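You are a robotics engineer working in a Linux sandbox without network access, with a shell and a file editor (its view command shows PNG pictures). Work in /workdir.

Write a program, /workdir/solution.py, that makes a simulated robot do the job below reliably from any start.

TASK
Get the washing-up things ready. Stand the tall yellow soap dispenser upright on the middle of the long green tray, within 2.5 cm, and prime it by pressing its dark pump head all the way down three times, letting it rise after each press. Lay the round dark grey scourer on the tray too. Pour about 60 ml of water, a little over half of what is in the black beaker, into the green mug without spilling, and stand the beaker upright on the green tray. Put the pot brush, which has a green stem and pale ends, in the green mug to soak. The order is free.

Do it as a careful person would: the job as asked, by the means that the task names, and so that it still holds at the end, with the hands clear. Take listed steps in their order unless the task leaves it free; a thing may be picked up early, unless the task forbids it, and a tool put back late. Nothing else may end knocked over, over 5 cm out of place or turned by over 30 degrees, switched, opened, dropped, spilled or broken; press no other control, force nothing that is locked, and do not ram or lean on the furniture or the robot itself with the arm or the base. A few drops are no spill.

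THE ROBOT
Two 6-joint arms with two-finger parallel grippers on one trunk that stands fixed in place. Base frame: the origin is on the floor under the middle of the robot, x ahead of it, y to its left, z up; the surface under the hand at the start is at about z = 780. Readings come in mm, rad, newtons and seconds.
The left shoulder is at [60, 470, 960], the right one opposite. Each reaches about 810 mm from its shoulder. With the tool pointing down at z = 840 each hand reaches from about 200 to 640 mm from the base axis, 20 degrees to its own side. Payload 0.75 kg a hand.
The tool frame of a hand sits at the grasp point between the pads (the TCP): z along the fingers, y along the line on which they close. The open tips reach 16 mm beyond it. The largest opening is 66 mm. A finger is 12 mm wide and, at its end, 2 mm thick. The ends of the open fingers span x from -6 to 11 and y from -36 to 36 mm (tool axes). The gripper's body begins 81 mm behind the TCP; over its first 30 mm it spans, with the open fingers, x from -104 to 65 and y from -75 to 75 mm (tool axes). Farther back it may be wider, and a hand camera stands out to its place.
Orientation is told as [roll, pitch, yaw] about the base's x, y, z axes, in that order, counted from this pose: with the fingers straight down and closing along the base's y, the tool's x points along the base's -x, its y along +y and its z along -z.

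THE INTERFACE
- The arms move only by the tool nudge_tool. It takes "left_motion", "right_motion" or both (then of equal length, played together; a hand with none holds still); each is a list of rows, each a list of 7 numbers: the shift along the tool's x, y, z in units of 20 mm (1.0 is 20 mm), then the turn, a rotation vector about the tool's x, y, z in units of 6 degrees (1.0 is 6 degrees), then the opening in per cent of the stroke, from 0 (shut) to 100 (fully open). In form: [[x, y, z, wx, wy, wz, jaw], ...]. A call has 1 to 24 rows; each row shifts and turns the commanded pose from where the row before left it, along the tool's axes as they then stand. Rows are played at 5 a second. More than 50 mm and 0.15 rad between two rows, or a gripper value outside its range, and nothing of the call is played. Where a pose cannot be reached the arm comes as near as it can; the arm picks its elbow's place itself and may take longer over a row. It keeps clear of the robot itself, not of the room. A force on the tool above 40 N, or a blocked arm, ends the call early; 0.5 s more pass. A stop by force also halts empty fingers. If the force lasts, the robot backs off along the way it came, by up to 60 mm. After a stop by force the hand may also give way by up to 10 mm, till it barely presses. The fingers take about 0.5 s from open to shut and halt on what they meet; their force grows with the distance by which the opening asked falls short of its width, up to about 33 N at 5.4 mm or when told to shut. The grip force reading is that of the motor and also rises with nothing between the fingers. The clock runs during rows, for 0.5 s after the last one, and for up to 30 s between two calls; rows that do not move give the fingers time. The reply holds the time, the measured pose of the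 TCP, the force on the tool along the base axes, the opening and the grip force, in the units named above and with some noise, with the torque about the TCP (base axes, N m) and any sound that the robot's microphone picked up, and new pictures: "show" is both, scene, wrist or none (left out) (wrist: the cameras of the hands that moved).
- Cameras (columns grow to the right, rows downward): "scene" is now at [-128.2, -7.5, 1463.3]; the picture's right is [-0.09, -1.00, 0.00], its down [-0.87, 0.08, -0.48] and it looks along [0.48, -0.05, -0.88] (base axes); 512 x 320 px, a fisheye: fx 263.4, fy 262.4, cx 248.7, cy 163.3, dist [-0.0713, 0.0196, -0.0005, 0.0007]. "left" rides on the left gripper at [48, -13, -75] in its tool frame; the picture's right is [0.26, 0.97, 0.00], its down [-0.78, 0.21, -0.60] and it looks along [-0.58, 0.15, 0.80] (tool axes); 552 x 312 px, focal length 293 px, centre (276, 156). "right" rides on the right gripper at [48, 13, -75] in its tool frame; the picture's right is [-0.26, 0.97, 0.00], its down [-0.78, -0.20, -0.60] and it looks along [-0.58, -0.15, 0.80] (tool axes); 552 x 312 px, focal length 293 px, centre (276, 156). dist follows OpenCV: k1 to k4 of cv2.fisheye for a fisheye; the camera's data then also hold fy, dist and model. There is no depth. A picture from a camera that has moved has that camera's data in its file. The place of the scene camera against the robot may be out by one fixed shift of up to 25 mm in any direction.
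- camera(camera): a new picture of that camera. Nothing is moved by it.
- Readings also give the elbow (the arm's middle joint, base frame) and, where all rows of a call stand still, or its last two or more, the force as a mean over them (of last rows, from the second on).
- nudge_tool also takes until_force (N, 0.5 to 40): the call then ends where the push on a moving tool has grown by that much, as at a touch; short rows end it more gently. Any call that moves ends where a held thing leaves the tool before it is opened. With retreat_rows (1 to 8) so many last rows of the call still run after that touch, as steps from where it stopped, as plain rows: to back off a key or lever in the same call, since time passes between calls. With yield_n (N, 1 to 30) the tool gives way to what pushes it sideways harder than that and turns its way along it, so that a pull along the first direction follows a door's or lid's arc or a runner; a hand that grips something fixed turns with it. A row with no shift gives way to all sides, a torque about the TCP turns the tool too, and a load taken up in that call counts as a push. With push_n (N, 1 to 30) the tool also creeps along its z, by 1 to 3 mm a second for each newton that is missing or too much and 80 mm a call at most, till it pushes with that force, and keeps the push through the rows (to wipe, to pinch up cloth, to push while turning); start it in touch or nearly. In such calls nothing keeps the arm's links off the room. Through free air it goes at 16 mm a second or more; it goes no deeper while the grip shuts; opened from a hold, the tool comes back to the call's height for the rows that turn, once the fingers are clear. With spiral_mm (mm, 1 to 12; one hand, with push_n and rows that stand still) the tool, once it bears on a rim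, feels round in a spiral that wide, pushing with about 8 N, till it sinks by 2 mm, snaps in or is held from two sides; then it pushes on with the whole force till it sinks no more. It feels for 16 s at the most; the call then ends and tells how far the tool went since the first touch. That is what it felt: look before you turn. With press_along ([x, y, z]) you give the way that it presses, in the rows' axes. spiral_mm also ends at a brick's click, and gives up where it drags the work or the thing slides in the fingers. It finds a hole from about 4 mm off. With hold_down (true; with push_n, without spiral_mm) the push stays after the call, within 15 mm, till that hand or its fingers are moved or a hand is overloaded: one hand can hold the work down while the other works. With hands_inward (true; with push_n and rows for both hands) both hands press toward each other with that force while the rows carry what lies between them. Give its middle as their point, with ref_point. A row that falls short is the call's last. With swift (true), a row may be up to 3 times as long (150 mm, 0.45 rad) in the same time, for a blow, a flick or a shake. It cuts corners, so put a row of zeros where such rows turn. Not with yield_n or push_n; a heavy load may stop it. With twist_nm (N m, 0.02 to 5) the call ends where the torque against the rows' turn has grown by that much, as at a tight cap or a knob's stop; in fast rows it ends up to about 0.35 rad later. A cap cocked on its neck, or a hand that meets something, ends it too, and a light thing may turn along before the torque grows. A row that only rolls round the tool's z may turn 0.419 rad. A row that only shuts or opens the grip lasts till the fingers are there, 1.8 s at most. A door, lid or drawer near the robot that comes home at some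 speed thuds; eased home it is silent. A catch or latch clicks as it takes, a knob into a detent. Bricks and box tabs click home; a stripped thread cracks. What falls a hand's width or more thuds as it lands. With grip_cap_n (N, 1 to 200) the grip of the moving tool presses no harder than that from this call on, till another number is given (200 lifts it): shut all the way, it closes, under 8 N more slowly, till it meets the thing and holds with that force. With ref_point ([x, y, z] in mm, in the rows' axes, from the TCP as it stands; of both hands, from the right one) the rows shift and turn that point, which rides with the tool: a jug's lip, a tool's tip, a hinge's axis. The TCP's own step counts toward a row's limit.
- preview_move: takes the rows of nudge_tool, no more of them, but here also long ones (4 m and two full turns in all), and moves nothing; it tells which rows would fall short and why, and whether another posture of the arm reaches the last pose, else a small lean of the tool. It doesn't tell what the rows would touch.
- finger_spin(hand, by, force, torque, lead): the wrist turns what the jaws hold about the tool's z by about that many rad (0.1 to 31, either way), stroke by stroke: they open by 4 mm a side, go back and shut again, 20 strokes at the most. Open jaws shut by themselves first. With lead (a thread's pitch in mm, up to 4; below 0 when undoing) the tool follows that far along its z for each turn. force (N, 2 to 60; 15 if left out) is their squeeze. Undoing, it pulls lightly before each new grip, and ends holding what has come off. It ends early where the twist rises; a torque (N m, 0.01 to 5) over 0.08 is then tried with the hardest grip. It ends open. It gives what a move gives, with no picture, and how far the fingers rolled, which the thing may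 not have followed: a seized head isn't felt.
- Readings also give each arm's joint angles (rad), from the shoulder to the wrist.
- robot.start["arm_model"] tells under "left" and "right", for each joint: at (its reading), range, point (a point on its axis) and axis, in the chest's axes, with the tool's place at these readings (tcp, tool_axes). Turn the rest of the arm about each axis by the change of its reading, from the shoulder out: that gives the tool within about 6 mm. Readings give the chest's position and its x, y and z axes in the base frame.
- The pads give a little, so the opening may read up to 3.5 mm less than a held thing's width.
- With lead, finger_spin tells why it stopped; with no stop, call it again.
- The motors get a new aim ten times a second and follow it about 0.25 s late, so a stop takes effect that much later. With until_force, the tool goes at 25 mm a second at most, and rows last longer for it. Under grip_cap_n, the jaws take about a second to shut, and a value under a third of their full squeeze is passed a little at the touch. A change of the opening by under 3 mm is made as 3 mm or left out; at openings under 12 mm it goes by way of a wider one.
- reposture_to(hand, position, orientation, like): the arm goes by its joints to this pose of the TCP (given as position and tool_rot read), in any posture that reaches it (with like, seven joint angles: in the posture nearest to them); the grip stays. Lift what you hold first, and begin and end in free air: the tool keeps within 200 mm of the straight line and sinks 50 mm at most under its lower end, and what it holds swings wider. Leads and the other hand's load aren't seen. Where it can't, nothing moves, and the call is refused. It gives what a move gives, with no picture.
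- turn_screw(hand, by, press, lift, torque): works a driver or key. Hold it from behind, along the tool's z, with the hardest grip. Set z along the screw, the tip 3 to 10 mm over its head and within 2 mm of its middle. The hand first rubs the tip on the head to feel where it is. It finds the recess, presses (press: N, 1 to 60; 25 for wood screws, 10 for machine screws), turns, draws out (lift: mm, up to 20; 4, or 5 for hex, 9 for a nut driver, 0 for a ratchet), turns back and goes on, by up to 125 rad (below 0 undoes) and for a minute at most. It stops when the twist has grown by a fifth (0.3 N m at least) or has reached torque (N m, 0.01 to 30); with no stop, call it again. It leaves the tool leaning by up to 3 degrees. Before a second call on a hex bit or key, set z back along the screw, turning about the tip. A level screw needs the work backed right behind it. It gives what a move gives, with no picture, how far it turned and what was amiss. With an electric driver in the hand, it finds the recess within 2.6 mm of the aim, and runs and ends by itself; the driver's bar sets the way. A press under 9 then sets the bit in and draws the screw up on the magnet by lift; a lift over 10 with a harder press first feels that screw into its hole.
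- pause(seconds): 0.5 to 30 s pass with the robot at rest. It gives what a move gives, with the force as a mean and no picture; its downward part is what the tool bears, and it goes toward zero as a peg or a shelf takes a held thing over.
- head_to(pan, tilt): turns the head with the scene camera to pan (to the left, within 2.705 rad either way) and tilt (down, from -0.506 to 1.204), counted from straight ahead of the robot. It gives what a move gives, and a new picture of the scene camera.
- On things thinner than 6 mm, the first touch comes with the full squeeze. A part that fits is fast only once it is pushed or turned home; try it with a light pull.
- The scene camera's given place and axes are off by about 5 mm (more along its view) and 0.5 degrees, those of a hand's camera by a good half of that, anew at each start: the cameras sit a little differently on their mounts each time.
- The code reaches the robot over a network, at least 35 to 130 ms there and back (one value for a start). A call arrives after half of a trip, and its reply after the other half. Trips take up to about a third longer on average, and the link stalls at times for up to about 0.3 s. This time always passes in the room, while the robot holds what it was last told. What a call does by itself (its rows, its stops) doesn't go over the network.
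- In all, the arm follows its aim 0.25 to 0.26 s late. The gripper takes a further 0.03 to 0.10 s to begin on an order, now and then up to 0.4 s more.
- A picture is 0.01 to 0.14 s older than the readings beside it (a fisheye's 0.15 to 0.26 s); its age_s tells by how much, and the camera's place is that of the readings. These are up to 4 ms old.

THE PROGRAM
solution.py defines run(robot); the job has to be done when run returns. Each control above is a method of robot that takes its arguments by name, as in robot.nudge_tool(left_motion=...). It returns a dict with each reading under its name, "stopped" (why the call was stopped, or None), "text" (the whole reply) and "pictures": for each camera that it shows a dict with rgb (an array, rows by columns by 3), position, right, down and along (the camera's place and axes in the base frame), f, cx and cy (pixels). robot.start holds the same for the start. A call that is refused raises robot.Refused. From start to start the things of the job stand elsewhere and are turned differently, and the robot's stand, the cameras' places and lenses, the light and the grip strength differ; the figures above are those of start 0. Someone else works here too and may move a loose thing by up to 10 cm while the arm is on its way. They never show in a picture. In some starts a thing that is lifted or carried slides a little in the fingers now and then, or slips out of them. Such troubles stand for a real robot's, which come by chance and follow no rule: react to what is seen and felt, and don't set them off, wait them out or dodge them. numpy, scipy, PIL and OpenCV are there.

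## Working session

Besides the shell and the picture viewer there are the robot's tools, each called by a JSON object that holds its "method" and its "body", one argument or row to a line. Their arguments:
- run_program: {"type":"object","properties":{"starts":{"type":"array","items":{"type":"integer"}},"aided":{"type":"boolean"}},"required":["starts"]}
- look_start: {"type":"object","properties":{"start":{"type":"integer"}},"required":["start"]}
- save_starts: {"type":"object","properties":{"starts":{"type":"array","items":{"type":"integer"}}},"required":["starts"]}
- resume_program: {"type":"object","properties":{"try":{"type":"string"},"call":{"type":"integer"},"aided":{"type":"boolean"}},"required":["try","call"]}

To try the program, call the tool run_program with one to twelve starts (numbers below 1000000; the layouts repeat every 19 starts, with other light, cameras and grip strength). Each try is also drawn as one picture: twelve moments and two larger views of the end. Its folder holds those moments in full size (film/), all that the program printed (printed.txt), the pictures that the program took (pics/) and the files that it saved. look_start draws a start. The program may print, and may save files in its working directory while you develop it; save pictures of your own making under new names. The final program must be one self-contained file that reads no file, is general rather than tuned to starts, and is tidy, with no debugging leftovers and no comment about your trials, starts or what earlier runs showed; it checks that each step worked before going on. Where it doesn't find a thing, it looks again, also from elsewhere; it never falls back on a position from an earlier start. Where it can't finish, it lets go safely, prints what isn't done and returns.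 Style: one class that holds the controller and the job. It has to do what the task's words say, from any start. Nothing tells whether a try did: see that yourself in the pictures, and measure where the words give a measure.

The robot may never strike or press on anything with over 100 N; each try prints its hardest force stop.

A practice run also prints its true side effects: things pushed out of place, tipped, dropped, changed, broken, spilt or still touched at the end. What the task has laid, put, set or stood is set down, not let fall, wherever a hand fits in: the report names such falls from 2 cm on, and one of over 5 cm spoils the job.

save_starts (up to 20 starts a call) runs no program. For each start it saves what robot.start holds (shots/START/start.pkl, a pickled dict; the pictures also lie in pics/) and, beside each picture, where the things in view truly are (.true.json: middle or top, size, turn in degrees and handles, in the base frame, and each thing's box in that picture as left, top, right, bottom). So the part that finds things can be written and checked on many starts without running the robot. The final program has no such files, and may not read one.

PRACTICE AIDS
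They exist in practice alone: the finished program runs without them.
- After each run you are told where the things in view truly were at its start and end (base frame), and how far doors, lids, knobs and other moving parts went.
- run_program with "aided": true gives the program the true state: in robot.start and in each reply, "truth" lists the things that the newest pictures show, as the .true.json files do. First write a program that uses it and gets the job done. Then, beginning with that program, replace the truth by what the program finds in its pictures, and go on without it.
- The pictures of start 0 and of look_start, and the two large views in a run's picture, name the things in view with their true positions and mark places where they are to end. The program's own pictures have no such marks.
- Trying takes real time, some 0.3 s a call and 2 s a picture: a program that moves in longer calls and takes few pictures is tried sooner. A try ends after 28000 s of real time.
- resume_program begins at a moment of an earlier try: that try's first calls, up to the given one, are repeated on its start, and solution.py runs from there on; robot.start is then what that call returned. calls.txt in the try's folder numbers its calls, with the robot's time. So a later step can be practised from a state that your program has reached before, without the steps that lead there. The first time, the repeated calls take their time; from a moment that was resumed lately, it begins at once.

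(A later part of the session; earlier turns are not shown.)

```bash
cd /workdir && cat src/p4_see*
```

```text
    # Seeing

    def table_top(self):
        return TABLE + self.state[SLOT["table"]][0]

    def stance(self, name, state=None):
        """The pose of a thing's foot."""
        state, thing = self.state if state is None else state, self.things[name]
        if thing.hand:
            return self.tool(thing.hand) @ thing.grip
        x, y, yaw = state[SLOT[name]]
        return shift(x, y, TABLE + state[SLOT["table"]][0] + thing.lift) @ turn(Z, yaw)

    def forget(self, key, spread):
        """Untie a part of the state from the rest, with a new doubt."""
        slot = SLOT[key]
        self.doubt[slot, :] = self.doubt[:, slot] = 0
        self.doubt[slot, slot] = np.diag(np.square(spread))

    def camera_pose(self, view, state):
        pose = view.given @ from_vector(state[..., SLOT[view.camera]] + state[..., SLOT["picture"]])
        if view.camera == "scene":
            return pose
        return self.misreading(view.camera, view.joints, state[..., SLOT[view.camera + " joints"]]) @ pose

    def camera_slopes(self, view, state):
        """How the camera shifts and turns, in its own axes, with each part of the state."""
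        moved = self.camera_pose(view, state + 1e-4 * np.eye(len(state)))
        return to_vector(np.linalg.inv(self.camera_pose(view, state)) @ moved).T / 1e-4

    def take(self, camera):
        """A new picture, with the likelihood of each colour at each pixel."""
        picture = self.robot.camera(camera=camera)["pictures"][camera]
        given = shift(picture["position"])
        left, _, right = np.linalg.svd(np.column_stack([picture["right"], picture["down"], picture["along"]]))
        given[:3, :3] = left @ right
        view = SimpleNamespace(camera=camera, given=given, rgb=picture["rgb"].astype(np.float32),
                               focal=np.array([picture["f"], picture.get("fy", picture["f"])]),
                               centre=np.array([picture["cx"], picture["cy"]]) - 0.5, fisheye=picture.get("dist"),
                               joints=None if camera == "scene" else self.joints(camera))
        red, green, blue = np.moveaxis(np.log(cv2.GaussianBlur(view.rgb, (0, 0), 0.6) + 8), -1, 0)
        view.shades = np.dstack([red - green, 2.25 * green - blue - 1.25 * red, (red + green + blue) / 3])
        self.cover(view, self.state)
        view.eye = self.camera_pose(view, self.state)
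        steep = unit(place_of(view.eye) - self.cells)[:, Z] > 0.42
        bare, depth = project(view, view.eye, self.cells[steep & (self.relief < 1)])
        bare = bare[(depth > 0) & (pick(view.owner, bare) < 0) & (pick(view.depth, bare) > 0)]
        if len(bare) > 40 or camera not in self.wood:
            self.wood[camera] = np.median(pick(view.shades, bare), 0) if len(bare) else self.wood["scene"]
        odds = {colour: sum(weight / np.prod(spread) * np.exp(-0.5 * np.sum(
            ((view.shades - self.wood[camera] - middle) / spread) ** 2, -1)) for weight, middle, spread in mixture)
            for colour, mixture in COLOURS.items()}
        view.colours = {colour: np.float32(odds[colour] / sum(
            (odds[rival] for rival in {colour, "wood", "green", "other"}), 1e-30)) for colour in odds}
        return view

    def sight_fingers(self, hand):
        """Find where a hand's camera sits on its mount, from where it shows the open fingertips."""
        view, tool, mirror = self.take(hand), self.read_pose(hand), np.array([1, SIDE[hand], 1])
        starts, ends = FINGER_EDGES[:, :-1, None], FINGER_EDGES[:, 1:, None]
        points = starts + np.linspace(0.15, 0.85, 6)[:, None] * (ends - starts)
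        outward = unit(np.cross(ends - starts, starts - EYE))
        seat = np.zeros(3)
        for step, counts, gap in ((1, (6, 6, 13), 1.2), (0.25, (6, 6, 8), 0.5)):
            seats = seat + step * np.array(list(itertools.product(*[range(-count, count + 1) for count in counts])))
            inner, outer = (pick(view.shades[..., 2], project(view, view.given @ shift(seats), transform(
                tool, mirror * (points + side * outward).reshape(-1, 3)))[0]) for side in (-gap, gap))
            contrast = np.clip(outer - inner, -0.2, 0.4).mean(1)
            seat = np.average(seats, 0, np.maximum(contrast - contrast.max() + 0.04, 0))
        if contrast.max() > 0.25:
            self.state[SLOT[hand]][:3] = seat
            self.forget(hand, [0.7, 0.7, 1] + DOUBT[hand][3:])

    def cover(self, view, state):
        """Paint which thing or arm is expected in front at each pixel, and how far away."""
        camera, patches = self.camera_pose(view, state), []
        for name, thing in self.things.items():
            for piece in PARTS[name] if thing.found and not thing.doubtful else []:
                pixels, depth = project(view, camera, transform(self.stance(name, state), piece.points))
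                if np.mean(depth > 10) >= 0.6:
                    patches.append((1e4 if name == "tray" else depth[depth > 10].mean(), list(PARTS).index(name),
                                    cv2.convexHull(np.float32(pixels[depth > 10]))))
        circle = np.column_stack([np.cos(np.arange(12) * np.pi / 6), np.sin(np.arange(12) * np.pi / 6)])
        for hand in set(HANDS) - {view.camera}:
            centres, radii = self.balls(hand, self.joints(hand))
            for pixel, depth, radius in zip(*project(view, camera, centres), radii):
                if depth > 2 * radius:
                    patches.append((depth, len(PARTS), pixel + circle * (radius + 14) * view.focal / depth))
        if view.camera in HANDS:
            shut = 1 - self.readings[view.camera + "_width"] / OPENING
            for outline in (1 - shut) * FINGER_OUTLINES[0] + shut * FINGER_OUTLINES[1]:
                patches.append((0, len(PARTS), outline * [SIDE[view.camera], 1] * view.focal + view.centre))
        view.depth = np.full(view.rgb.shape[:2], 2e4, np.float32)
        view.owner = np.full(view.rgb.shape[:2], -1, np.float32)
        for depth, number, outline in sorted(patches, key=lambda patch: -patch[0]):
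            outline = np.int32(np.clip(outline.reshape(-1, 2), -5000, 5000).round())
            for image, value in ((view.depth, depth), (view.owner, number)):
                cv2.fillConvexPoly(image, outline, float(value))
                cv2.polylines(image, [outline], True, float(value), 3 if depth else 12)
        view.depth[:2] = view.depth[-2:] = view.depth[:, :2] = view.depth[:, -2:] = 0

    def in_sight(self, view, name, pixels, depth):
        """Whether points of a thing can show; the mug does not show against the tray, which has its colour."""
        front, owner, names = pick(view.depth, pixels), pick(view.owner, pixels), list(PARTS)
        visible = (depth > 20) & (front > 0) & ((owner == names.index(name)) | (front > depth))
        return visible & (owner != names.index("tray")) if name == "mug" else visible

    def outline(self, view, camera, name, stance, use, count):
        """About count points on a thing's outline: a list of (colour, points, normals, middle)."""
        hulls = [(piece, hull_of(camera, transform(stance, piece.points))) for piece in PARTS[name]]
        hulls = [(piece, corners) for piece, corners in hulls if corners is not None]
        chosen = [(piece, corners) for piece, corners in hulls if use in piece.use]
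        length = sum(np.linalg.norm(np.diff(unit(corners - place_of(camera)), axis=0), axis=1).sum()
                     for _, corners in chosen)
        found = []
        for piece, corners in chosen:
            points, normals = rim_points(camera, corners, max(min(length, 1.8) / count, 1.5 / view.focal[0]))
            free = np.ones(len(points), bool)
            for other, other_corners in hulls:
                if other is not piece and (use != "turn" or other.use != use):
                    free &= ~within(camera, other_corners, points)
            if free.any():
                found.append((piece.colour, points[free], normals[free], transform(stance, piece.points).mean(0)))
        return found

    def match(self, view, cameras, name, stance, offsets=np.zeros(3), use="find"):
        """How well a thing fits the picture, for several cameras or offsets: (contrast, share in sight)."""
        camera = cameras.reshape(-1, 4, 4)[0]
        total = seen = np.zeros(np.broadcast_shapes(cameras.shape[:-2], offsets.shape[:-1]))
        count = 0
        for colour, points, normals, middle in self.outline(view, camera, name, stance, use, 44):
            if colour is None:
                continue
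            gap = np.maximum(2.5, 1.3 * np.linalg.norm(points - place_of(camera), axis=1) / view.focal[0])[:, None]
            room = np.sum((points - middle) * normals, 1, keepdims=True)
            inward = np.minimum(np.where(np.arange(len(points))[:, None] % 2, gap, 3 * gap), 0.8 * room)
            outward = np.where(np.arange(len(points))[:, None] % 2, 1.2 * gap, 3 * gap)
            inner, depth = project(view, cameras, points - inward * normals + offsets[..., None, :])
            outer, _ = project(view, cameras, points + outward * normals + offsets[..., None, :])
            visible = self.in_sight(view, name, inner, depth) & self.in_sight(view, name, outer, depth)
            contrast = pick(view.colours[colour], inner) - pick(view.colours[colour], outer)
            total, seen, count = total + np.sum(contrast * visible, -1), seen + visible.sum(-1), count + len(points)
        count = np.clip(count, 1, 50)
        return total / np.maximum(seen, 0.35 * count), np.minimum(seen / count, 1)

    def search(self, view, camera, name, stance, reach, step, turns=(0,), use="find"):
        """The best fit of a thing near a stance: (contrast, share in sight, stance)."""
        ticks = np.arange(-(reach // step), reach // step + 1) * step
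        offsets = np.array([(x, y, 0) for x in ticks for y in ticks], float)
        best = (-1, 0, stance)
        for angle in turns:
            turned = stance @ turn(Z, angle)
            contrast, share = self.match(view, camera, name, turned, offsets, use)
            index = np.argmax(contrast - 0.03 * np.linalg.norm(offsets, axis=1) / reach)
            if contrast[index] > best[0]:
                best = (contrast[index], share[index], shift(offsets[index]) @ turned)
        return best

    def hunt(self, view, camera, name, middles, reach, use="find"):
        """The best fit of a thing anywhere near some points."""
        sweep = {"tray": 180, "fallen brush": 360}.get(name, 0)
        coarse, fine = (np.arange(0, sweep, 15) * DEG, np.arange(-9, 10, 3) * DEG) if sweep else ((0,), (0,))
        step = 14 if name == "tray" else 4 if use == "near" else 7
        starts = [shift(x, y, self.table_top()) @ turn(Z, self.state[SLOT[name]][2]) for x, y in middles]
        fits = sorted((self.search(view, camera, name, start, reach, step, coarse, use) for start in starts),
                      key=lambda fit: -fit[0])
        return max((self.search(view, camera, name, fit[2], 12, 3, fine, use) for fit in fits[:3]), key=lambda fit: fit[0])

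    def align(self, view):
        """A state near the estimate in which the known things roughly fit the picture."""
        slopes = self.camera_slopes(view, self.state)
        spread = slopes @ self.doubt @ slopes.T
        if np.sqrt(np.trace(spread[3:, 3:])) < 1.2 * DEG:
            return self.state.copy()
        root, camera = np.linalg.cholesky(spread), self.camera_pose(view, self.state)
        best = np.zeros((1, 6))
        for count, scatter in ((5000, 1.15), (1500, 0.4), (1000, 0.2), (700, 0.1), (500, 0.05)):
            tries = np.vstack([best, self.random.choice(best, count) + scatter * self.random.normal(size=(count, 6))])
            cameras = camera @ from_vector(tries @ root.T)
            score = -0.012 * np.sum(tries ** 2, 1)
            for name in self.known():
                contrast, share = self.match(view, cameras, name, self.stance(name))
                score += contrast * np.sqrt(share)
            best = tries[np.argsort(-score)[:count // 100]]
        return self.state + self.doubt @ slopes.T @ np.linalg.solve(spread, root @ best[0])

    def standing(self):
        return [name for name, thing in self.things.items() if thing.found and not thing.hand]

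    def known(self):
        return [name for name in self.standing() if not self.things[name].doubtful]

    def rename(self, name, shape):
        """Note that a thing now has another shape."""
        self.things[shape] = self.things.pop(name)
        return shape

    def settle(self, name, stance, spread):
        """Note that a thing now stands about there."""
        thing, yaw = self.things[name], yaw_of(stance)
        thing.votes = 0.25 * np.cos(TURNS - yaw) ** 9 * thing.found
        thing.found, thing.doubtful, thing.hand, thing.lift = True, False, None, 0.0
        for base in {"tray": (), "brush": ("tray", "mug")}.get(name, ("tray",)):
            if self.things[base].found and self.rests_on(base, place_of(stance)):
                thing.lift = FLOOR
        self.state[SLOT[name]] = *place_of(stance)[:2], yaw
        self.forget(name, [spread, spread, TURN_DOUBT])

    def rests_on(self, base, point, margin=0):
        """Whether a point is on the tray, by a margin, or in the mug, where a brush may lean as far as the rim."""
        if base == "tray":
            return beyond_rim(self.stance(base), point[None])[0] < -margin
        return np.linalg.norm((point - place_of(self.stance(base)))[:2]) < INSIDE[base][1] + 5

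    def track(self, view, camera, name):
        """The stance in which a picture shows a thing, where it is expected or round about; else None."""
        expected = self.stance(name)
        near = np.linalg.norm(place_of(camera - expected) - [0, 0, HEIGHT[name]]) < 210
        use = "near" if near and name == "dispenser" else "find"
        if self.match(view, camera, name, expected, use=use)[1] < 0.25:
            return None
        contrast, _, stance = self.search(view, camera, name, expected, 7.5, 1.5, use=use)
        if contrast < 0.75 and unit(place_of(camera) - place_of(expected))[Z] > 0.35:
            better, share, elsewhere = self.hunt(view, camera, name, [place_of(expected)[:2]], 120, use)
            margin = 0.1 if near and 12 < np.linalg.norm(place_of(elsewhere - expected)) < 40 else 0.2
            if better > max(contrast + margin, 0.9 * SURE[name]) and share > 0.4:
                self.settle(name, elsewhere, 20)
                return elsewhere
        return stance if contrast > 0.6 * SURE[name] - 0.05 else None

    def discover(self, view, camera, name):
        """Search the whole table for a thing, a lost brush in either shape: (its shape, its stance or None)."""
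        lost = self.things[name].found
        if lost and view.camera == "scene":
            return name, None
        middles = list(itertools.product(*[np.arange(low + 85, high, 175) for low, high in WORK_AREA]))
        (contrast, share, stance), shape = max(((self.hunt(view, camera, shape, middles, 91), shape) for shape in (
            BRUSHES if lost and name in BRUSHES else [name])), key=lambda choice: choice[0][0])
        if contrast < SURE[shape] or share < 0.5:
            return name, None
        self.settle(self.rename(name, shape), stance, 40)
        return shape, stance

    def watch_grip(self, hand, views):
        """See whether a hanging thing has slid or swung in the fingers, from these views and the hand's own."""
        name, tool = self.held_by(hand), self.tool(hand)
        grip, swings = self.things[name].grip, np.arange(-24, 25, 2) * DEG
        slides = np.array(list(itertools.product(range(-6, 7, 3), range(-39, 22, 3))))
        offsets = slides @ [np.cross([0, 1, 0], grip[:3, Z]), grip[:3, Z]]
        fit = -0.3 * np.abs(swings)[:, None] - np.abs(slides) @ [0.008, 0.002]
        for view in *views, self.take(hand):
            use = "near" if view.camera == hand and name == "dispenser" else "find"
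            contrast, share = np.stack([self.match(view, view.eye, name, tool @ turn(Y, swing) @ grip,
                                                   offsets @ tool[:3, :3].T, use) for swing in swings], 1)
            fit += contrast * np.sqrt(share)
        if fit.max() > fit[len(swings) // 2, np.abs(slides).max(1) <= 3].max() + (0.12 if len(views) > 1 else 0.22):
            weights = np.exp((fit - fit.max()) / 0.03)
            weights /= weights.sum()
            self.things[name].grip = shift(weights.sum(0) @ offsets) @ turn(Y, weights.sum(1) @ swings) @ grip

    def vote_on_turn(self, view, guess, name):
        """Weigh how a thing is turned, by its handle, nozzle or long side."""
        thing, camera, slot = self.things[name], self.camera_pose(view, guess), SLOT[name].stop - 1
        foot = shift(place_of(self.stance(name, guess)))
        weight = min(1, 300 / np.linalg.norm(place_of(foot) - place_of(camera)))
        fits = np.array([self.match(view, camera, name, foot @ turn(Z, angle), use="turn") for angle in TURNS])
        thing.votes += weight * (fits[:, 0] - 0.15) * np.sqrt(fits[:, 1])
        best = TURNS[thing.votes.argmax()]
        agreement = np.cos(best - guess[slot])
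        if name in ("mug", "dispenser") or (agreement if name == "fallen brush" else abs(agreement)) < 0.95:
            self.state[slot] = guess[slot] = best
            self.doubt[slot, :] = self.doubt[:, slot] = 0
            self.doubt[slot, slot] = TURN_DOUBT ** 2

    def find_edges(self, view, colour, pixels, normals, reach):
        """How far along the normals the picture's edges lie, and how clear they are (0 to 1)."""
        offsets = np.arange(-reach - 1.5, reach + 1.6, 0.5)
        shades = profile(view.shades, pixels, normals, offsets) * [1.5, 0.9, 0.6]
        strength = np.linalg.norm(shades[:, 6:] - shades[:, :-6], axis=2)
        if colour:
            likeness = profile(view.colours[colour], pixels, normals, offsets)
            strength *= 0.5 + np.clip(likeness[:, :-6] - likeness[:, 6:], -0.3, 1)
        offsets = offsets[3:-3]
        best = np.argmax(strength * np.exp(-0.5 * (offsets / reach) ** 2), 1)
        across = profile(view.rgb, pixels + normals * offsets[best, None], normals, np.arange(-2.5, 2.6, 0.5))
        inner, outer = across[:, :2].mean(1, keepdims=True), across[:, -2:].mean(1, keepdims=True)
        blend = np.clip(np.sum((across - outer) * (inner - outer), 2) / (np.sum((inner - outer) ** 2, 2) + 1), 0, 1)
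        return offsets[best] + blend.sum(1) / 2 - 2.57, np.clip(strength[np.arange(len(best)), best] / 0.25, 0, 1)

    def edge_equations(self, view, guess, name, slopes, reach):
        """What a thing's edges say about the state: (slopes, misses, weights), in pixels."""
        camera, stance = self.camera_pose(view, guess), self.stance(name, guess)
        equations = []
        for colour, points, normals, _ in self.outline(view, camera, name, stance, "fit", 160):
            pixels, depth = project(view, camera, points)
            nudged = [project(view, camera, points + 0.1 * way)[0] - pixels
                      for way in (*np.eye(3), np.cross(normals, unit(points - place_of(camera))), normals)]
            across = unit(nudged[3][:, ::-1] * [1, -1])
            across *= np.sign(np.sum(across * nudged[4], 1, keepdims=True))
            visible = np.all([self.in_sight(view, name, pixels + side * across, depth) for side in (-3, 3)], 0)
            if not visible.any():
                continue
            pull = np.column_stack([np.sum(step * across, 1) / 0.1 for step in nudged[:3]])
            rows = -np.hstack([pull @ camera[:3, :3], np.cross(points - place_of(camera), pull) @ camera[:3, :3]]) @ slopes
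            rows[:, SLOT["table"]] = pull[:, 2:]
            rows[:, SLOT[name]][:, :2] = pull[:, :2]
            if name in ("tray", *BRUSHES):
                rows[:, SLOT[name]][:, 2] = np.cross(points - place_of(stance), pull)[:, Z]
            misses, clarity = self.find_edges(view, colour, pixels, across, reach)
            weights = clarity ** 2 / (0.45 ** 2 + (0.35 * view.focal[0] / depth) ** 2)
            equations.append((rows[visible], misses[visible], weights[visible]))
        if not equations:
            return np.zeros((0, len(guess))), np.zeros(0), np.zeros(0)
        rows, misses, weights = (np.concatenate(column) for column in zip(*equations))
        return rows, misses, weights * min(0.35, 16 / len(rows))

    def fit_outlines(self, view, guess, names):
        """Update the filter from the edges of these things."""
        prior = np.linalg.inv(self.doubt)
        for reach in (4, 3, 2, 2) if view.camera == "scene" else (8, 6, 4, 3, 2):
            slopes = self.camera_slopes(view, guess)
            rows, misses, weights = (np.concatenate(column) for column in zip(
                *[self.edge_equations(view, guess, name, slopes, reach) for name in names]))
            step = np.zeros(len(guess))
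            for _ in range(4):
                trusted = rows.T * weights / (1 + ((misses - rows @ step) / (0.4 * reach)) ** 2)
                knowledge = prior + trusted @ rows
                step = np.linalg.solve(knowledge, trusted @ misses + prior @ (self.state - guess))
            guess = guess + step
        self.state, self.doubt = guess, np.linalg.inv(knowledge)

    def carve(self, view):
        """Lower the relief of the clutter wherever the picture shows wood or a known thing beyond it."""
        pixels, depth = project(view, view.eye, self.cells + RELIEF_LEVELS[:, None, None] * [0, 0, 1])
        owner, front = pick(view.owner, pixels), pick(view.depth, pixels)
        wood = pick(cv2.blur(view.colours["wood"], (3, 3)), pixels) > 0.5
        open_view = (depth > 30) & (front > depth)
        self.clear |= open_view & np.where(owner < 0, wood, owner < len(PARTS))
        self.blocked |= open_view & (owner < 0) & ~wood
        solid = np.cumprod(self.blocked & ~self.clear, 0)
        self.relief = solid.sum(0) * RELIEF_LEVELS[1]
        self.room = None

    def mark_glass(self, view):
        """Give a wide berth to grey patches: they are all that shows of a glass of water or of polished steel."""
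        self.cover(view, self.state)
        grey = (cv2.blur(view.colours["grey"], (11, 11)) > 0.65) & (view.owner < 0)
        under = pick(grey, project(view, view.eye, self.cells + [0, 0, 35])[0]).reshape(len(RELIEF_GRID[X]), -1)
        apart = ndimage.distance_transform_edt(~under).ravel() * RELIEF_STEP
        self.glass, self.room = GLASS[1] * (apart < GLASS[0]) * under.any(), None

    def look(self, camera):
        """Take a picture and learn from it; the view's "seen" names the things that it showed."""
        self.state[SLOT["picture"]] = 0
        self.forget("picture", np.multiply(DOUBT["picture"], 0.3 if camera == "scene" else 1))
        drift = np.zeros(len(self.state))
        if camera in HANDS:
            arm = self.arms[camera]
            drift[SLOT[camera + " joints"]] = 0.15 * DEG * min(1, np.linalg.norm(self.joints(camera) - arm.seen_from))
            arm.seen_from = self.joints(camera)
        for name in self.things:
            drift[SLOT[name]] = 0.3, 0.3, 0.1 * DEG
        self.doubt += np.diag(drift ** 2)
        view = self.take(camera)
        guess, view.seen = self.align(view), []
        known = self.known()
        for name in known + [name for name, thing in self.things.items() if name not in known and not thing.hand]:
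            self.cover(view, guess)
            eye = self.camera_pose(view, guess)
            name, stance = (name, self.track(view, eye, name)) if name in known else self.discover(view, eye, name)
            if stance is not None:
                view.seen.append(name)
                guess[SLOT[name]] = *place_of(stance)[:2], self.state[SLOT[name]][2]
                if any("turn" in piece.use for piece in PARTS[name]):
                    self.vote_on_turn(view, guess, name)
        if view.seen:
            self.cover(view, guess)
            self.fit_outlines(view, guess, view.seen)
            view.eye = self.camera_pose(view, self.state)
            self.cover(view, self.state)
            self.carve(view)
        return view

    def water_in(self, view, vessel):
        """The ml of water that a picture shows in a vessel, or None if the water's edge is not clear."""
        camera = np.linalg.inv(self.stance(vessel)) @ view.eye
        eye, rim = place_of(camera), HEIGHT[vessel]
        angles = np.arctan2(-eye[Y], -eye[X]) + np.linspace(-1, 1, 31)
        ring = np.column_stack([np.cos(angles), np.sin(angles), 0 * angles])
        shade = view.shades @ np.float32(WATER_SHADE[vessel])
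        levels, steps = np.arange(FLOOR, rim - 10, 0.25), []
        for level in levels:
            points = ring * inner_radius(vessel, level) + [0, 0, level]
            pixels, depth = project(view, camera, points)
            through = points + (eye - points) * (rim - level) / (eye[Z] - level)
            visible = self.in_sight(view, vessel, pixels, depth) & (np.hypot(*through.T[:2]) < INSIDE[vessel][1] - 3)
            across = profile(shade, pixels, unit(project(view, camera, points + ring)[0] - pixels), np.array([-1, 1]))
            steps.append(np.clip(across[:, 0] - across[:, 1], -0.2, 0.8)[visible].sum() / max(visible.sum(), 15))
        steps = np.array(steps)
        peak = (steps > 0.7 * steps.max()) & (np.abs(levels - levels[steps.argmax()]) < 6)
        if steps.max() < 0.1:
            return None
        return volume(vessel, np.average(levels[peak], weights=steps[peak] - 0.7 * steps.max()))
```

```bash
cd /workdir && cat src/p7_job*
```

```text
    # Handling

    def check_hold(self, hand):
        """Make sure that the fingers still hold what they held, and as they held it."""
        name = self.held_by(hand)
        if not name or -4 < self.readings[hand + "_width"] - self.arms[hand].width < 0.9:
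            return
        thing, self.arms[hand].width = self.things[name], self.readings[hand + "_width"]
        if self.arms[hand].width < 4:
            self.settle(name, self.stance(name), 40)
            thing.dropped = thing.doubtful = True
            raise Setback(f"the {name} has slipped from the fingers")
        thing.grip = thing.grip @ shift(0, 0, -SLIDE)
        raise Setback(f"the {name} has slid in the fingers")

    def travel(self, hand, goal):
        """Go to a posture by the safest route; a stop on the last bit of the way is left to the next step."""
        for _ in range(3):
            played = self.glide(hand, self.route(hand, goal), 18 if self.held_by(hand) else 32)
            if played or np.abs(self.joints(hand) - goal).max() < 0.25 and self.miss(hand, self.pose_at(hand, goal)) < 30:
                return
        raise Setback(f"the {hand} arm is held up")

    def park(self, hand):
        if np.abs(self.joints(hand) - self.rest_joints(hand)).max() > 0.15:
            self.travel(hand, self.rest_joints(hand))
        if self.arms[hand].jaw < 100:
            self.set_jaw(hand, OPENING)

    def inspect(self, hands, point, distance):
        """Look at a point with the hand that has the better view of it."""
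        (cost, joints), hand = min(((self.viewpoint(hand, point, distance), hand) for hand in hands),
                                   key=lambda choice: choice[0][0])
        if cost > HOPELESS:
            raise Setback("there is no place to look from")
        self.travel(hand, joints)
        return self.look(hand)

    def middle_of(self, name):
        return place_of(self.stance(name)) + [0, 0, HEIGHT[name] / 2]

    def examine(self, hand, name, distance):
        """Take a close look at a thing, which has to be there."""
        view = self.inspect([hand], self.middle_of(name), distance)
        if name not in view.seen:
            self.things[name].doubtful = True
            raise Setback(f"the {name} is not where it seemed to be")
        return view

    def confirm(self, names, busy):
        """See where some things are now and how the busy hand's load hangs; the other hand helps where needed."""
        views, hanging = [self.look("scene")], self.held_by(busy) in HANGING
        if hanging or set(names) - set(views[0].seen):
            point = self.middle_of(names[0]) if names else place_of(self.stance(self.held_by(busy)))
            with contextlib.suppress(Setback):
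                views.append(self.inspect([OTHER[busy]], point, 340))
            self.park(OTHER[busy])
            views[0] = self.look("scene")
        unseen = set(names).difference(*(view.seen for view in views))
        if unseen:
            raise Setback(f"the {unseen.pop()} is not to be seen")
        if hanging:
            self.watch_grip(busy, views)

    def aim(self, plan):
        """The planned grasp, corrected by what the hand's camera shows now."""
        seen = plan.name in self.look(plan.hand).seen
        moved = place_of(self.stance(plan.name)) - plan.origin
        if not seen or np.linalg.norm(moved) > 15:
            raise Setback(f"the {plan.name} is no longer where it was")
        return shift(moved) @ plan.grasp

    def pick_up(self, plan):
        """Take hold of a thing and lift it."""
        hand, name, arm, manner = plan.hand, plan.name, self.arms[plan.hand], GRASPS[plan.name]
        self.travel(hand, plan.ready)
        self.look("scene")
        self.home_in(hand, self.aim(plan) @ shift(0, 0, min(manner.short, 0) - 34), 1.5)
        grasp = self.aim(plan)
        arm.release, arm.bare_trim = OPENING, arm.trim
        self.move_to(hand, grasp, 7)
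        if self.miss(hand, grasp) > 8 or not manner.widths[0] < self.set_jaw(hand, 0) < manner.widths[1]:
            raise Setback(f"the {name} is not between the fingers")
        arm.width = self.readings[hand + "_width"]
        arm.release, grip = arm.width + manner.release, np.linalg.inv(self.tool(hand)) @ self.stance(name)
        if plan.righting:
            lay_flat = arm.width > np.mean(manner.widths)
            name, grip = self.rename(name, "brush"), grip @ LYING @ turn(Z, np.pi / 2 * lay_flat)
        off_centre = transform(grip, np.array([[0, 0, GRASPS[name].height]]))[0, Y]
        self.things[name].hand, self.things[name].grip = hand, shift(0, -off_centre, 0) @ grip
        self.home_in(hand, shift(0, 0, CARRY_HEIGHT) @ self.tool(hand), 8)
        view = self.look("scene")
        if name in HANGING:
            self.watch_grip(hand, [view])

    def hold_of(self, hand):
        """The tool's pose on what it holds, in a frame at the foot whose x is the tool's azimuth."""
        hold = np.linalg.inv(self.things[self.held_by(hand)].grip)
        return turn(Z, np.arctan2(hold[X, Y], hold[Y, Y])) @ hold

    def hover(self, hand, bases, stops_for):
        """Carry what is held to the best of some stops, again if their bases have moved: (stops, option)."""
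        for _ in range(4):
            stops, before = stops_for(), self.layout()
            cost, _, option = self.choose([stops], self.joints(hand))
            if cost > HOPELESS:
                self.arms[hand].goal = None
                raise Setback(f"the {hand} hand cannot get to its goal")
            self.travel(hand, stops.joints[0, option, 0])
            self.confirm(bases, hand)
            stops = stops_for()
            if stops.cost[0, option] < cost + 5 and all(
                    np.linalg.norm(place_of(self.stance(base) - before[base])) < 8 for base in bases):
                return stops, option
        raise Setback("things do not stay in their places")

    def put_down(self, hand, goal):
        """Carry what is held to goal() and stand it there."""
        name = self.held_by(hand)
        bases = [base for base in ("mug", "tray") if base in self.known() and self.rests_on(base, goal())]
        stops, option = self.hover(hand, bases, lambda: self.stops_at(
            hand, name, self.hold_of(hand)[None], goal(), self.layout()))
        standing = stops.poses[0, option, 1]
        height = max([place_of(self.tool(hand) - standing)[Z]] + [HEIGHT[base] + 7 for base in bases])
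        self.home_in(hand, shift(0, 0, height) @ standing, GRASPS[name].leeway)
        self.move_to(hand, shift(0, 0, min(height, 28)) @ standing, 8)
        self.lower(hand)

    def lower(self, hand):
        """Lower what is held till it stands, and let go."""
        name, arm = self.held_by(hand), self.arms[hand]
        commands, stalls, height = [arm.command], 0, place_of(self.stance(name))[Z] - self.table_top()
        foot = height
        for sunk, lag, went in self.sink(hand, 4, height + SLIDE + 28):
            commands.append(arm.command)
            stalls, foot = stalls + 1 if went < 1.6 else 0, height - sunk
            if (stalls >= 2 or foot < -5) and lag > (8 if foot < FLOOR + 7 else 26):
                self.send(hand, [commands[-max(stalls, 2) - 1]])
                break
        else:
            self.check_hold(hand)
            if foot > FLOOR:
                raise Setback(f"the {name} has not come to stand")
        self.settle(name, self.stance(name), 4)
        self.things[name].dropped = False
        self.let_go(hand)

    def let_go(self, hand):
        """Open the fingers, and draw them back from what they are around."""
        arm = self.arms[hand]
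        self.set_jaw(hand, arm.release)
        arm.release, arm.trim = None, arm.bare_trim
        self.move_to(hand, self.tool(hand) @ shift(0, 0, -STAND_OFF), 9)

    def set_aside(self, hand):
        """Stand what is held on the table: right where it is if there is room, else on a free spot."""
        name, layout = self.held_by(hand), self.layout()
        stance = self.stance(name)
        below = np.r_[place_of(stance)[:2], self.table_top()]
        lowered = self.solve(hand, shift(below - place_of(stance)) @ self.tool(hand))
        if (stance[Z, Z] > 0.99 and self.has_room(name, layout, below[None], 40)[0]
                and not np.isnan(lowered).any() and self.risk(hand, lowered, layout) < 6):
            return self.lower(hand)
        spots = self.free_spots(name, layout)
        costs = [self.choose([self.stops_at(hand, name, self.hold_of(hand)[None], spot, layout)], self.joints(hand))[0]
                 + np.linalg.norm(spot - below) / 200 for spot in spots]
        self.put_down(hand, lambda: spots[np.argmin(costs)])

    def pour(self, hand, in_beaker):
        """Tip the held beaker over the mug, briskly so that the water does not cling, and right it again."""
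        stops, option = self.hover(hand, ["mug"], lambda: self.stops_to_pour(hand, self.hold_of(hand)[None], self.layout()))
        mug, heading = place_of(self.stance("mug")), stops.headings[option]
        hold = turn(Z, -stops.sides[option]) @ self.hold_of(hand)
        upright = beside(mug, heading, HEIGHT["mug"]) @ hold
        low = brim_tilt(in_beaker) - 9 * DEG
        high = brim_tilt(in_beaker - PORTION + self.in_mug) + POUR_LEAD
        down, up = np.arange(high, low, -POUR_RATES[0])[::-1], np.r_[np.arange(high, low, -POUR_RATES[1]), low]
        self.move_to(hand, upright, 12, free=True)
        try:
            self.home_in(hand, pouring(mug, heading, low, POUR_GAP) @ hold, 2.5)
            self.look("scene")
            if np.linalg.norm(place_of(self.stance("mug")) - mug) > 10:
                raise Setback("the beaker's lip is not over the mug")
            path = self.follow(hand, pouring(mug, heading, np.r_[down, up], POUR_GAP + np.r_[0 * down, 6 * (up < high)]) @ hold)
            commands = self.commands_for(hand, self.joints(hand), path)
            if not self.in_reach(hand, commands):
                raise Setback("the pour is out of reach")
            self.pours, self.in_mug, self.gauged = self.pours + 1, PORTION, False
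            self.send(hand, commands, swift=True)
        finally:
            self.move_to(hand, upright, 12)

    def bring(self, plan, goal):
        """Move a thing to goal(), and pour from it on the way if that is the plan."""
        hand, name = plan.hand, plan.name
        if name not in BRUSHES:
            self.inspect([hand], goal() + [0, 0, 30], 360)
        if name in BRUSHES or plan.pour:
            self.examine(hand, "mug", 320)
        view = self.examine(hand, name, 270)
        in_beaker = self.water_in(view, name) if plan.pour else 0
        plan = self.plan_move(name, goal(), self.layout(), plan.pour, [hand])
        if plan.cost > HOPELESS or in_beaker is None:
            raise Setback(f"the {name} cannot be taken as planned")
        self.arms[hand].goal = goal
        self.pick_up(plan)
        if plan.pour:
            self.pour(hand, in_beaker)
        self.put_down(hand, goal)

    def deliver(self, plan, goal):
        """Bring a thing to goal(), or first to a handier spot on the table if the direct move is a poor one."""
        if plan.cost > max(RELAY_COST):
            cost, first, spot = self.plan_relay(plan.name, goal(), self.layout(), plan.pour)
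            if cost < plan.cost:
                return self.bring(first, lambda: spot)
        self.bring(plan, goal)

    def press(self, hand, touch):
        """Press the pump head down till it stops, and let it rise."""
        self.home_in(hand, shift(0, 0, 14) @ touch, 2.5)
        height, bottomed = place_of(self.tool(hand) - touch)[Z], False
        for sunk, lag, went in self.sink(hand, 8, 120):
            bottomed = lag > 40 and went < 1.2
            if bottomed or sunk - height > PUMP_TRAVEL + 14:
                break
        depth = place_of(touch - self.tool(hand))[Z]
        self.move_to(hand, shift(0, 0, 28) @ touch, 8)
        if not bottomed or depth < PUMP_TRAVEL / 2:
            raise Setback("the pump head has not gone down")
        self.presses += 1

    def prime(self):
        hand = self.plan_press(self.layout()).hand
        self.examine(hand, "dispenser", 330)
        plan = self.plan_press(self.layout(), [hand])
        if plan.cost > HOPELESS:
            raise Setback("the pump head is out of reach")
        self.set_jaw(hand, 0)
        self.travel(hand, plan.ready)
        self.confirm(["dispenser"], hand)
        moved = place_of(self.stance("dispenser")) - plan.origin
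        if np.linalg.norm(moved) > 10:
            raise Setback("the dispenser is no longer where it was")
        while self.presses < PRESSES:
            self.press(hand, shift(moved) @ plan.touch)

    # The job

    def must_pour(self):
        return self.in_mug < PORTION - 12 and self.pours < 3

    def in_place(self, name):
        base = "mug" if name == "brush" else "tray"
        if not {name, base} <= set(self.known()) or name == "fallen brush" or self.things[name].dropped and base == "tray":
            return False
        point = place_of(self.stance(name))
        if name == "dispenser":
            return np.linalg.norm((point - place_of(self.stance(base)))[:2]) < 18
        return self.rests_on(base, point, 24)

    def undone(self):
        jobs = [f"the {name} is not in its place" for name in self.things if name in GRASPS and not self.in_place(name)]
        if abs(self.in_mug - PORTION) > 12:
            jobs.append(f"the mug holds about {self.in_mug:.0f} ml")
        if self.presses < PRESSES:
            jobs.append(f"the pump has been pressed {self.presses} times")
        return jobs

    def seek(self, name):
        """Look for a thing with the hands' cameras: where it was, and then all over the table."""
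        thing = self.things[name]
        points = [self.middle_of(name)] * thing.found + [np.array([440, y, TABLE]) for y in (0, 200, -200, 380, -400)]
        for number, point in enumerate(points):
            view = self.inspect(HANDS, point, 450 if number else 330)
            self.park(view.camera)
            if any(self.things[seen] is thing for seen in view.seen):
                return
            thing.doubtful = thing.found
        self.failures[name] += 2

    def take_stock(self):
        """With both arms out of the way, see where everything is and how much water the mug holds."""
        view = self.look("scene")
        for name in list(self.things):
            if name in self.things and name not in view.seen and self.failures[name] < MOST_FAILURES:
                self.seek(name)
        self.mark_glass(view)
        if not self.gauged and "mug" in self.known():
            view = self.inspect(HANDS, self.middle_of("mug"), 240)
            self.park(view.camera)
            water = self.water_in(view, "mug")
            self.in_mug, self.gauged = self.in_mug if water is None else water, True

    def next_step(self):
        """Do the next piece of the job; tell whether there was one."""
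        layout, known = self.layout(), self.known()
        wanted = [name for name in self.things if name in GRASPS and self.failures[name] < MOST_FAILURES
                  and (not self.in_place(name) or name == "beaker" and self.must_pour())]
        watered = not self.must_pour() or "beaker" in known or "beaker" not in wanted
        todo = frozenset(name for name in wanted if {name, "tray"} <= set(known) and (name not in BRUSHES or watered)
                         and ("mug" in known or name not in BRUSHES and (name != "beaker" or not self.must_pour())))
        if todo:
            taken = [side for side in (1, -1) for name in ("beaker", "scourer") if self.in_place(name)
                     and np.linalg.norm(place_of(layout[name]) - self.goal_of(name, layout, side)) < TRAY_END]
            (_, plan), side = min(((self.plan_order(todo, layout, side, {}), side) for side in taken[:1] or (1, -1)),
                                  key=lambda choice: choice[0][0])
            self.task = plan.name
            self.deliver(plan, lambda: self.goal_of(plan.name, self.layout(), side))
        elif self.presses < PRESSES and self.in_place("dispenser") and self.failures["pump"] < MOST_FAILURES:
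            self.task = "pump"
            self.prime()
        else:
            return bool(wanted) and max(self.failures["tray"], self.failures["mug"]) < MOST_FAILURES
        return True

    def clear_hands(self):
        """Stand down whatever is held, a hanging thing if possible at its goal, and bring both arms to rest."""
        for hand in HANDS:
            if self.held_by(hand) in HANGING and self.arms[hand].goal and self.failures[self.task] <= 3:
                self.watch_grip(hand, [self.look("scene")])
                self.put_down(hand, self.arms[hand].goal)
            elif self.held_by(hand):
                self.set_aside(hand)
            elif self.arms[hand].release:
                self.let_go(hand)
        for hand in HANDS:
            self.park(hand)

    def get_ready(self):
        """Rest the arms, turn the head to the table, and let all three cameras see it."""
        for hand in HANDS:
            self.assume(hand, self.rest_joints(hand))
        self.readings = self.robot.head_to(pan=0.0, tilt=HEAD_TILT)
        self.look("scene")
        self.ready = True
        for hand in HANDS:
            self.sight_fingers(hand)
        for hand in HANDS:
            self.inspect([hand], np.array([460, 70 * SIDE[hand], TABLE + 20]), 470)
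            self.park(hand)

    def give_up(self):
        """Leave off safely: lower what is still held where it is, and draw the arms back."""
        for hand in HANDS if self.ready else ():
            with contextlib.suppress(Setback, self.robot.Refused):
                if self.held_by(hand):
                    self.lower(hand)
                elif self.arms[hand].release:
                    self.let_go(hand)
                self.park(hand)

    def run(self):
        for _ in range(MOST_ROUNDS):
            try:
                if not self.ready:
                    self.get_ready()
                self.clear_hands()
                self.take_stock()
                if not self.next_step():
                    break
            except (Setback, self.robot.Refused) as setback:
                self.failures[self.task] += 1
                print(f"Trying again: {setback}.")
        else:
            self.give_up()
        print("Not done: " + "; ".join(self.undone()) + "." if self.undone() else "All is done.")


def run(robot):
    WashingUp(robot).run()
```

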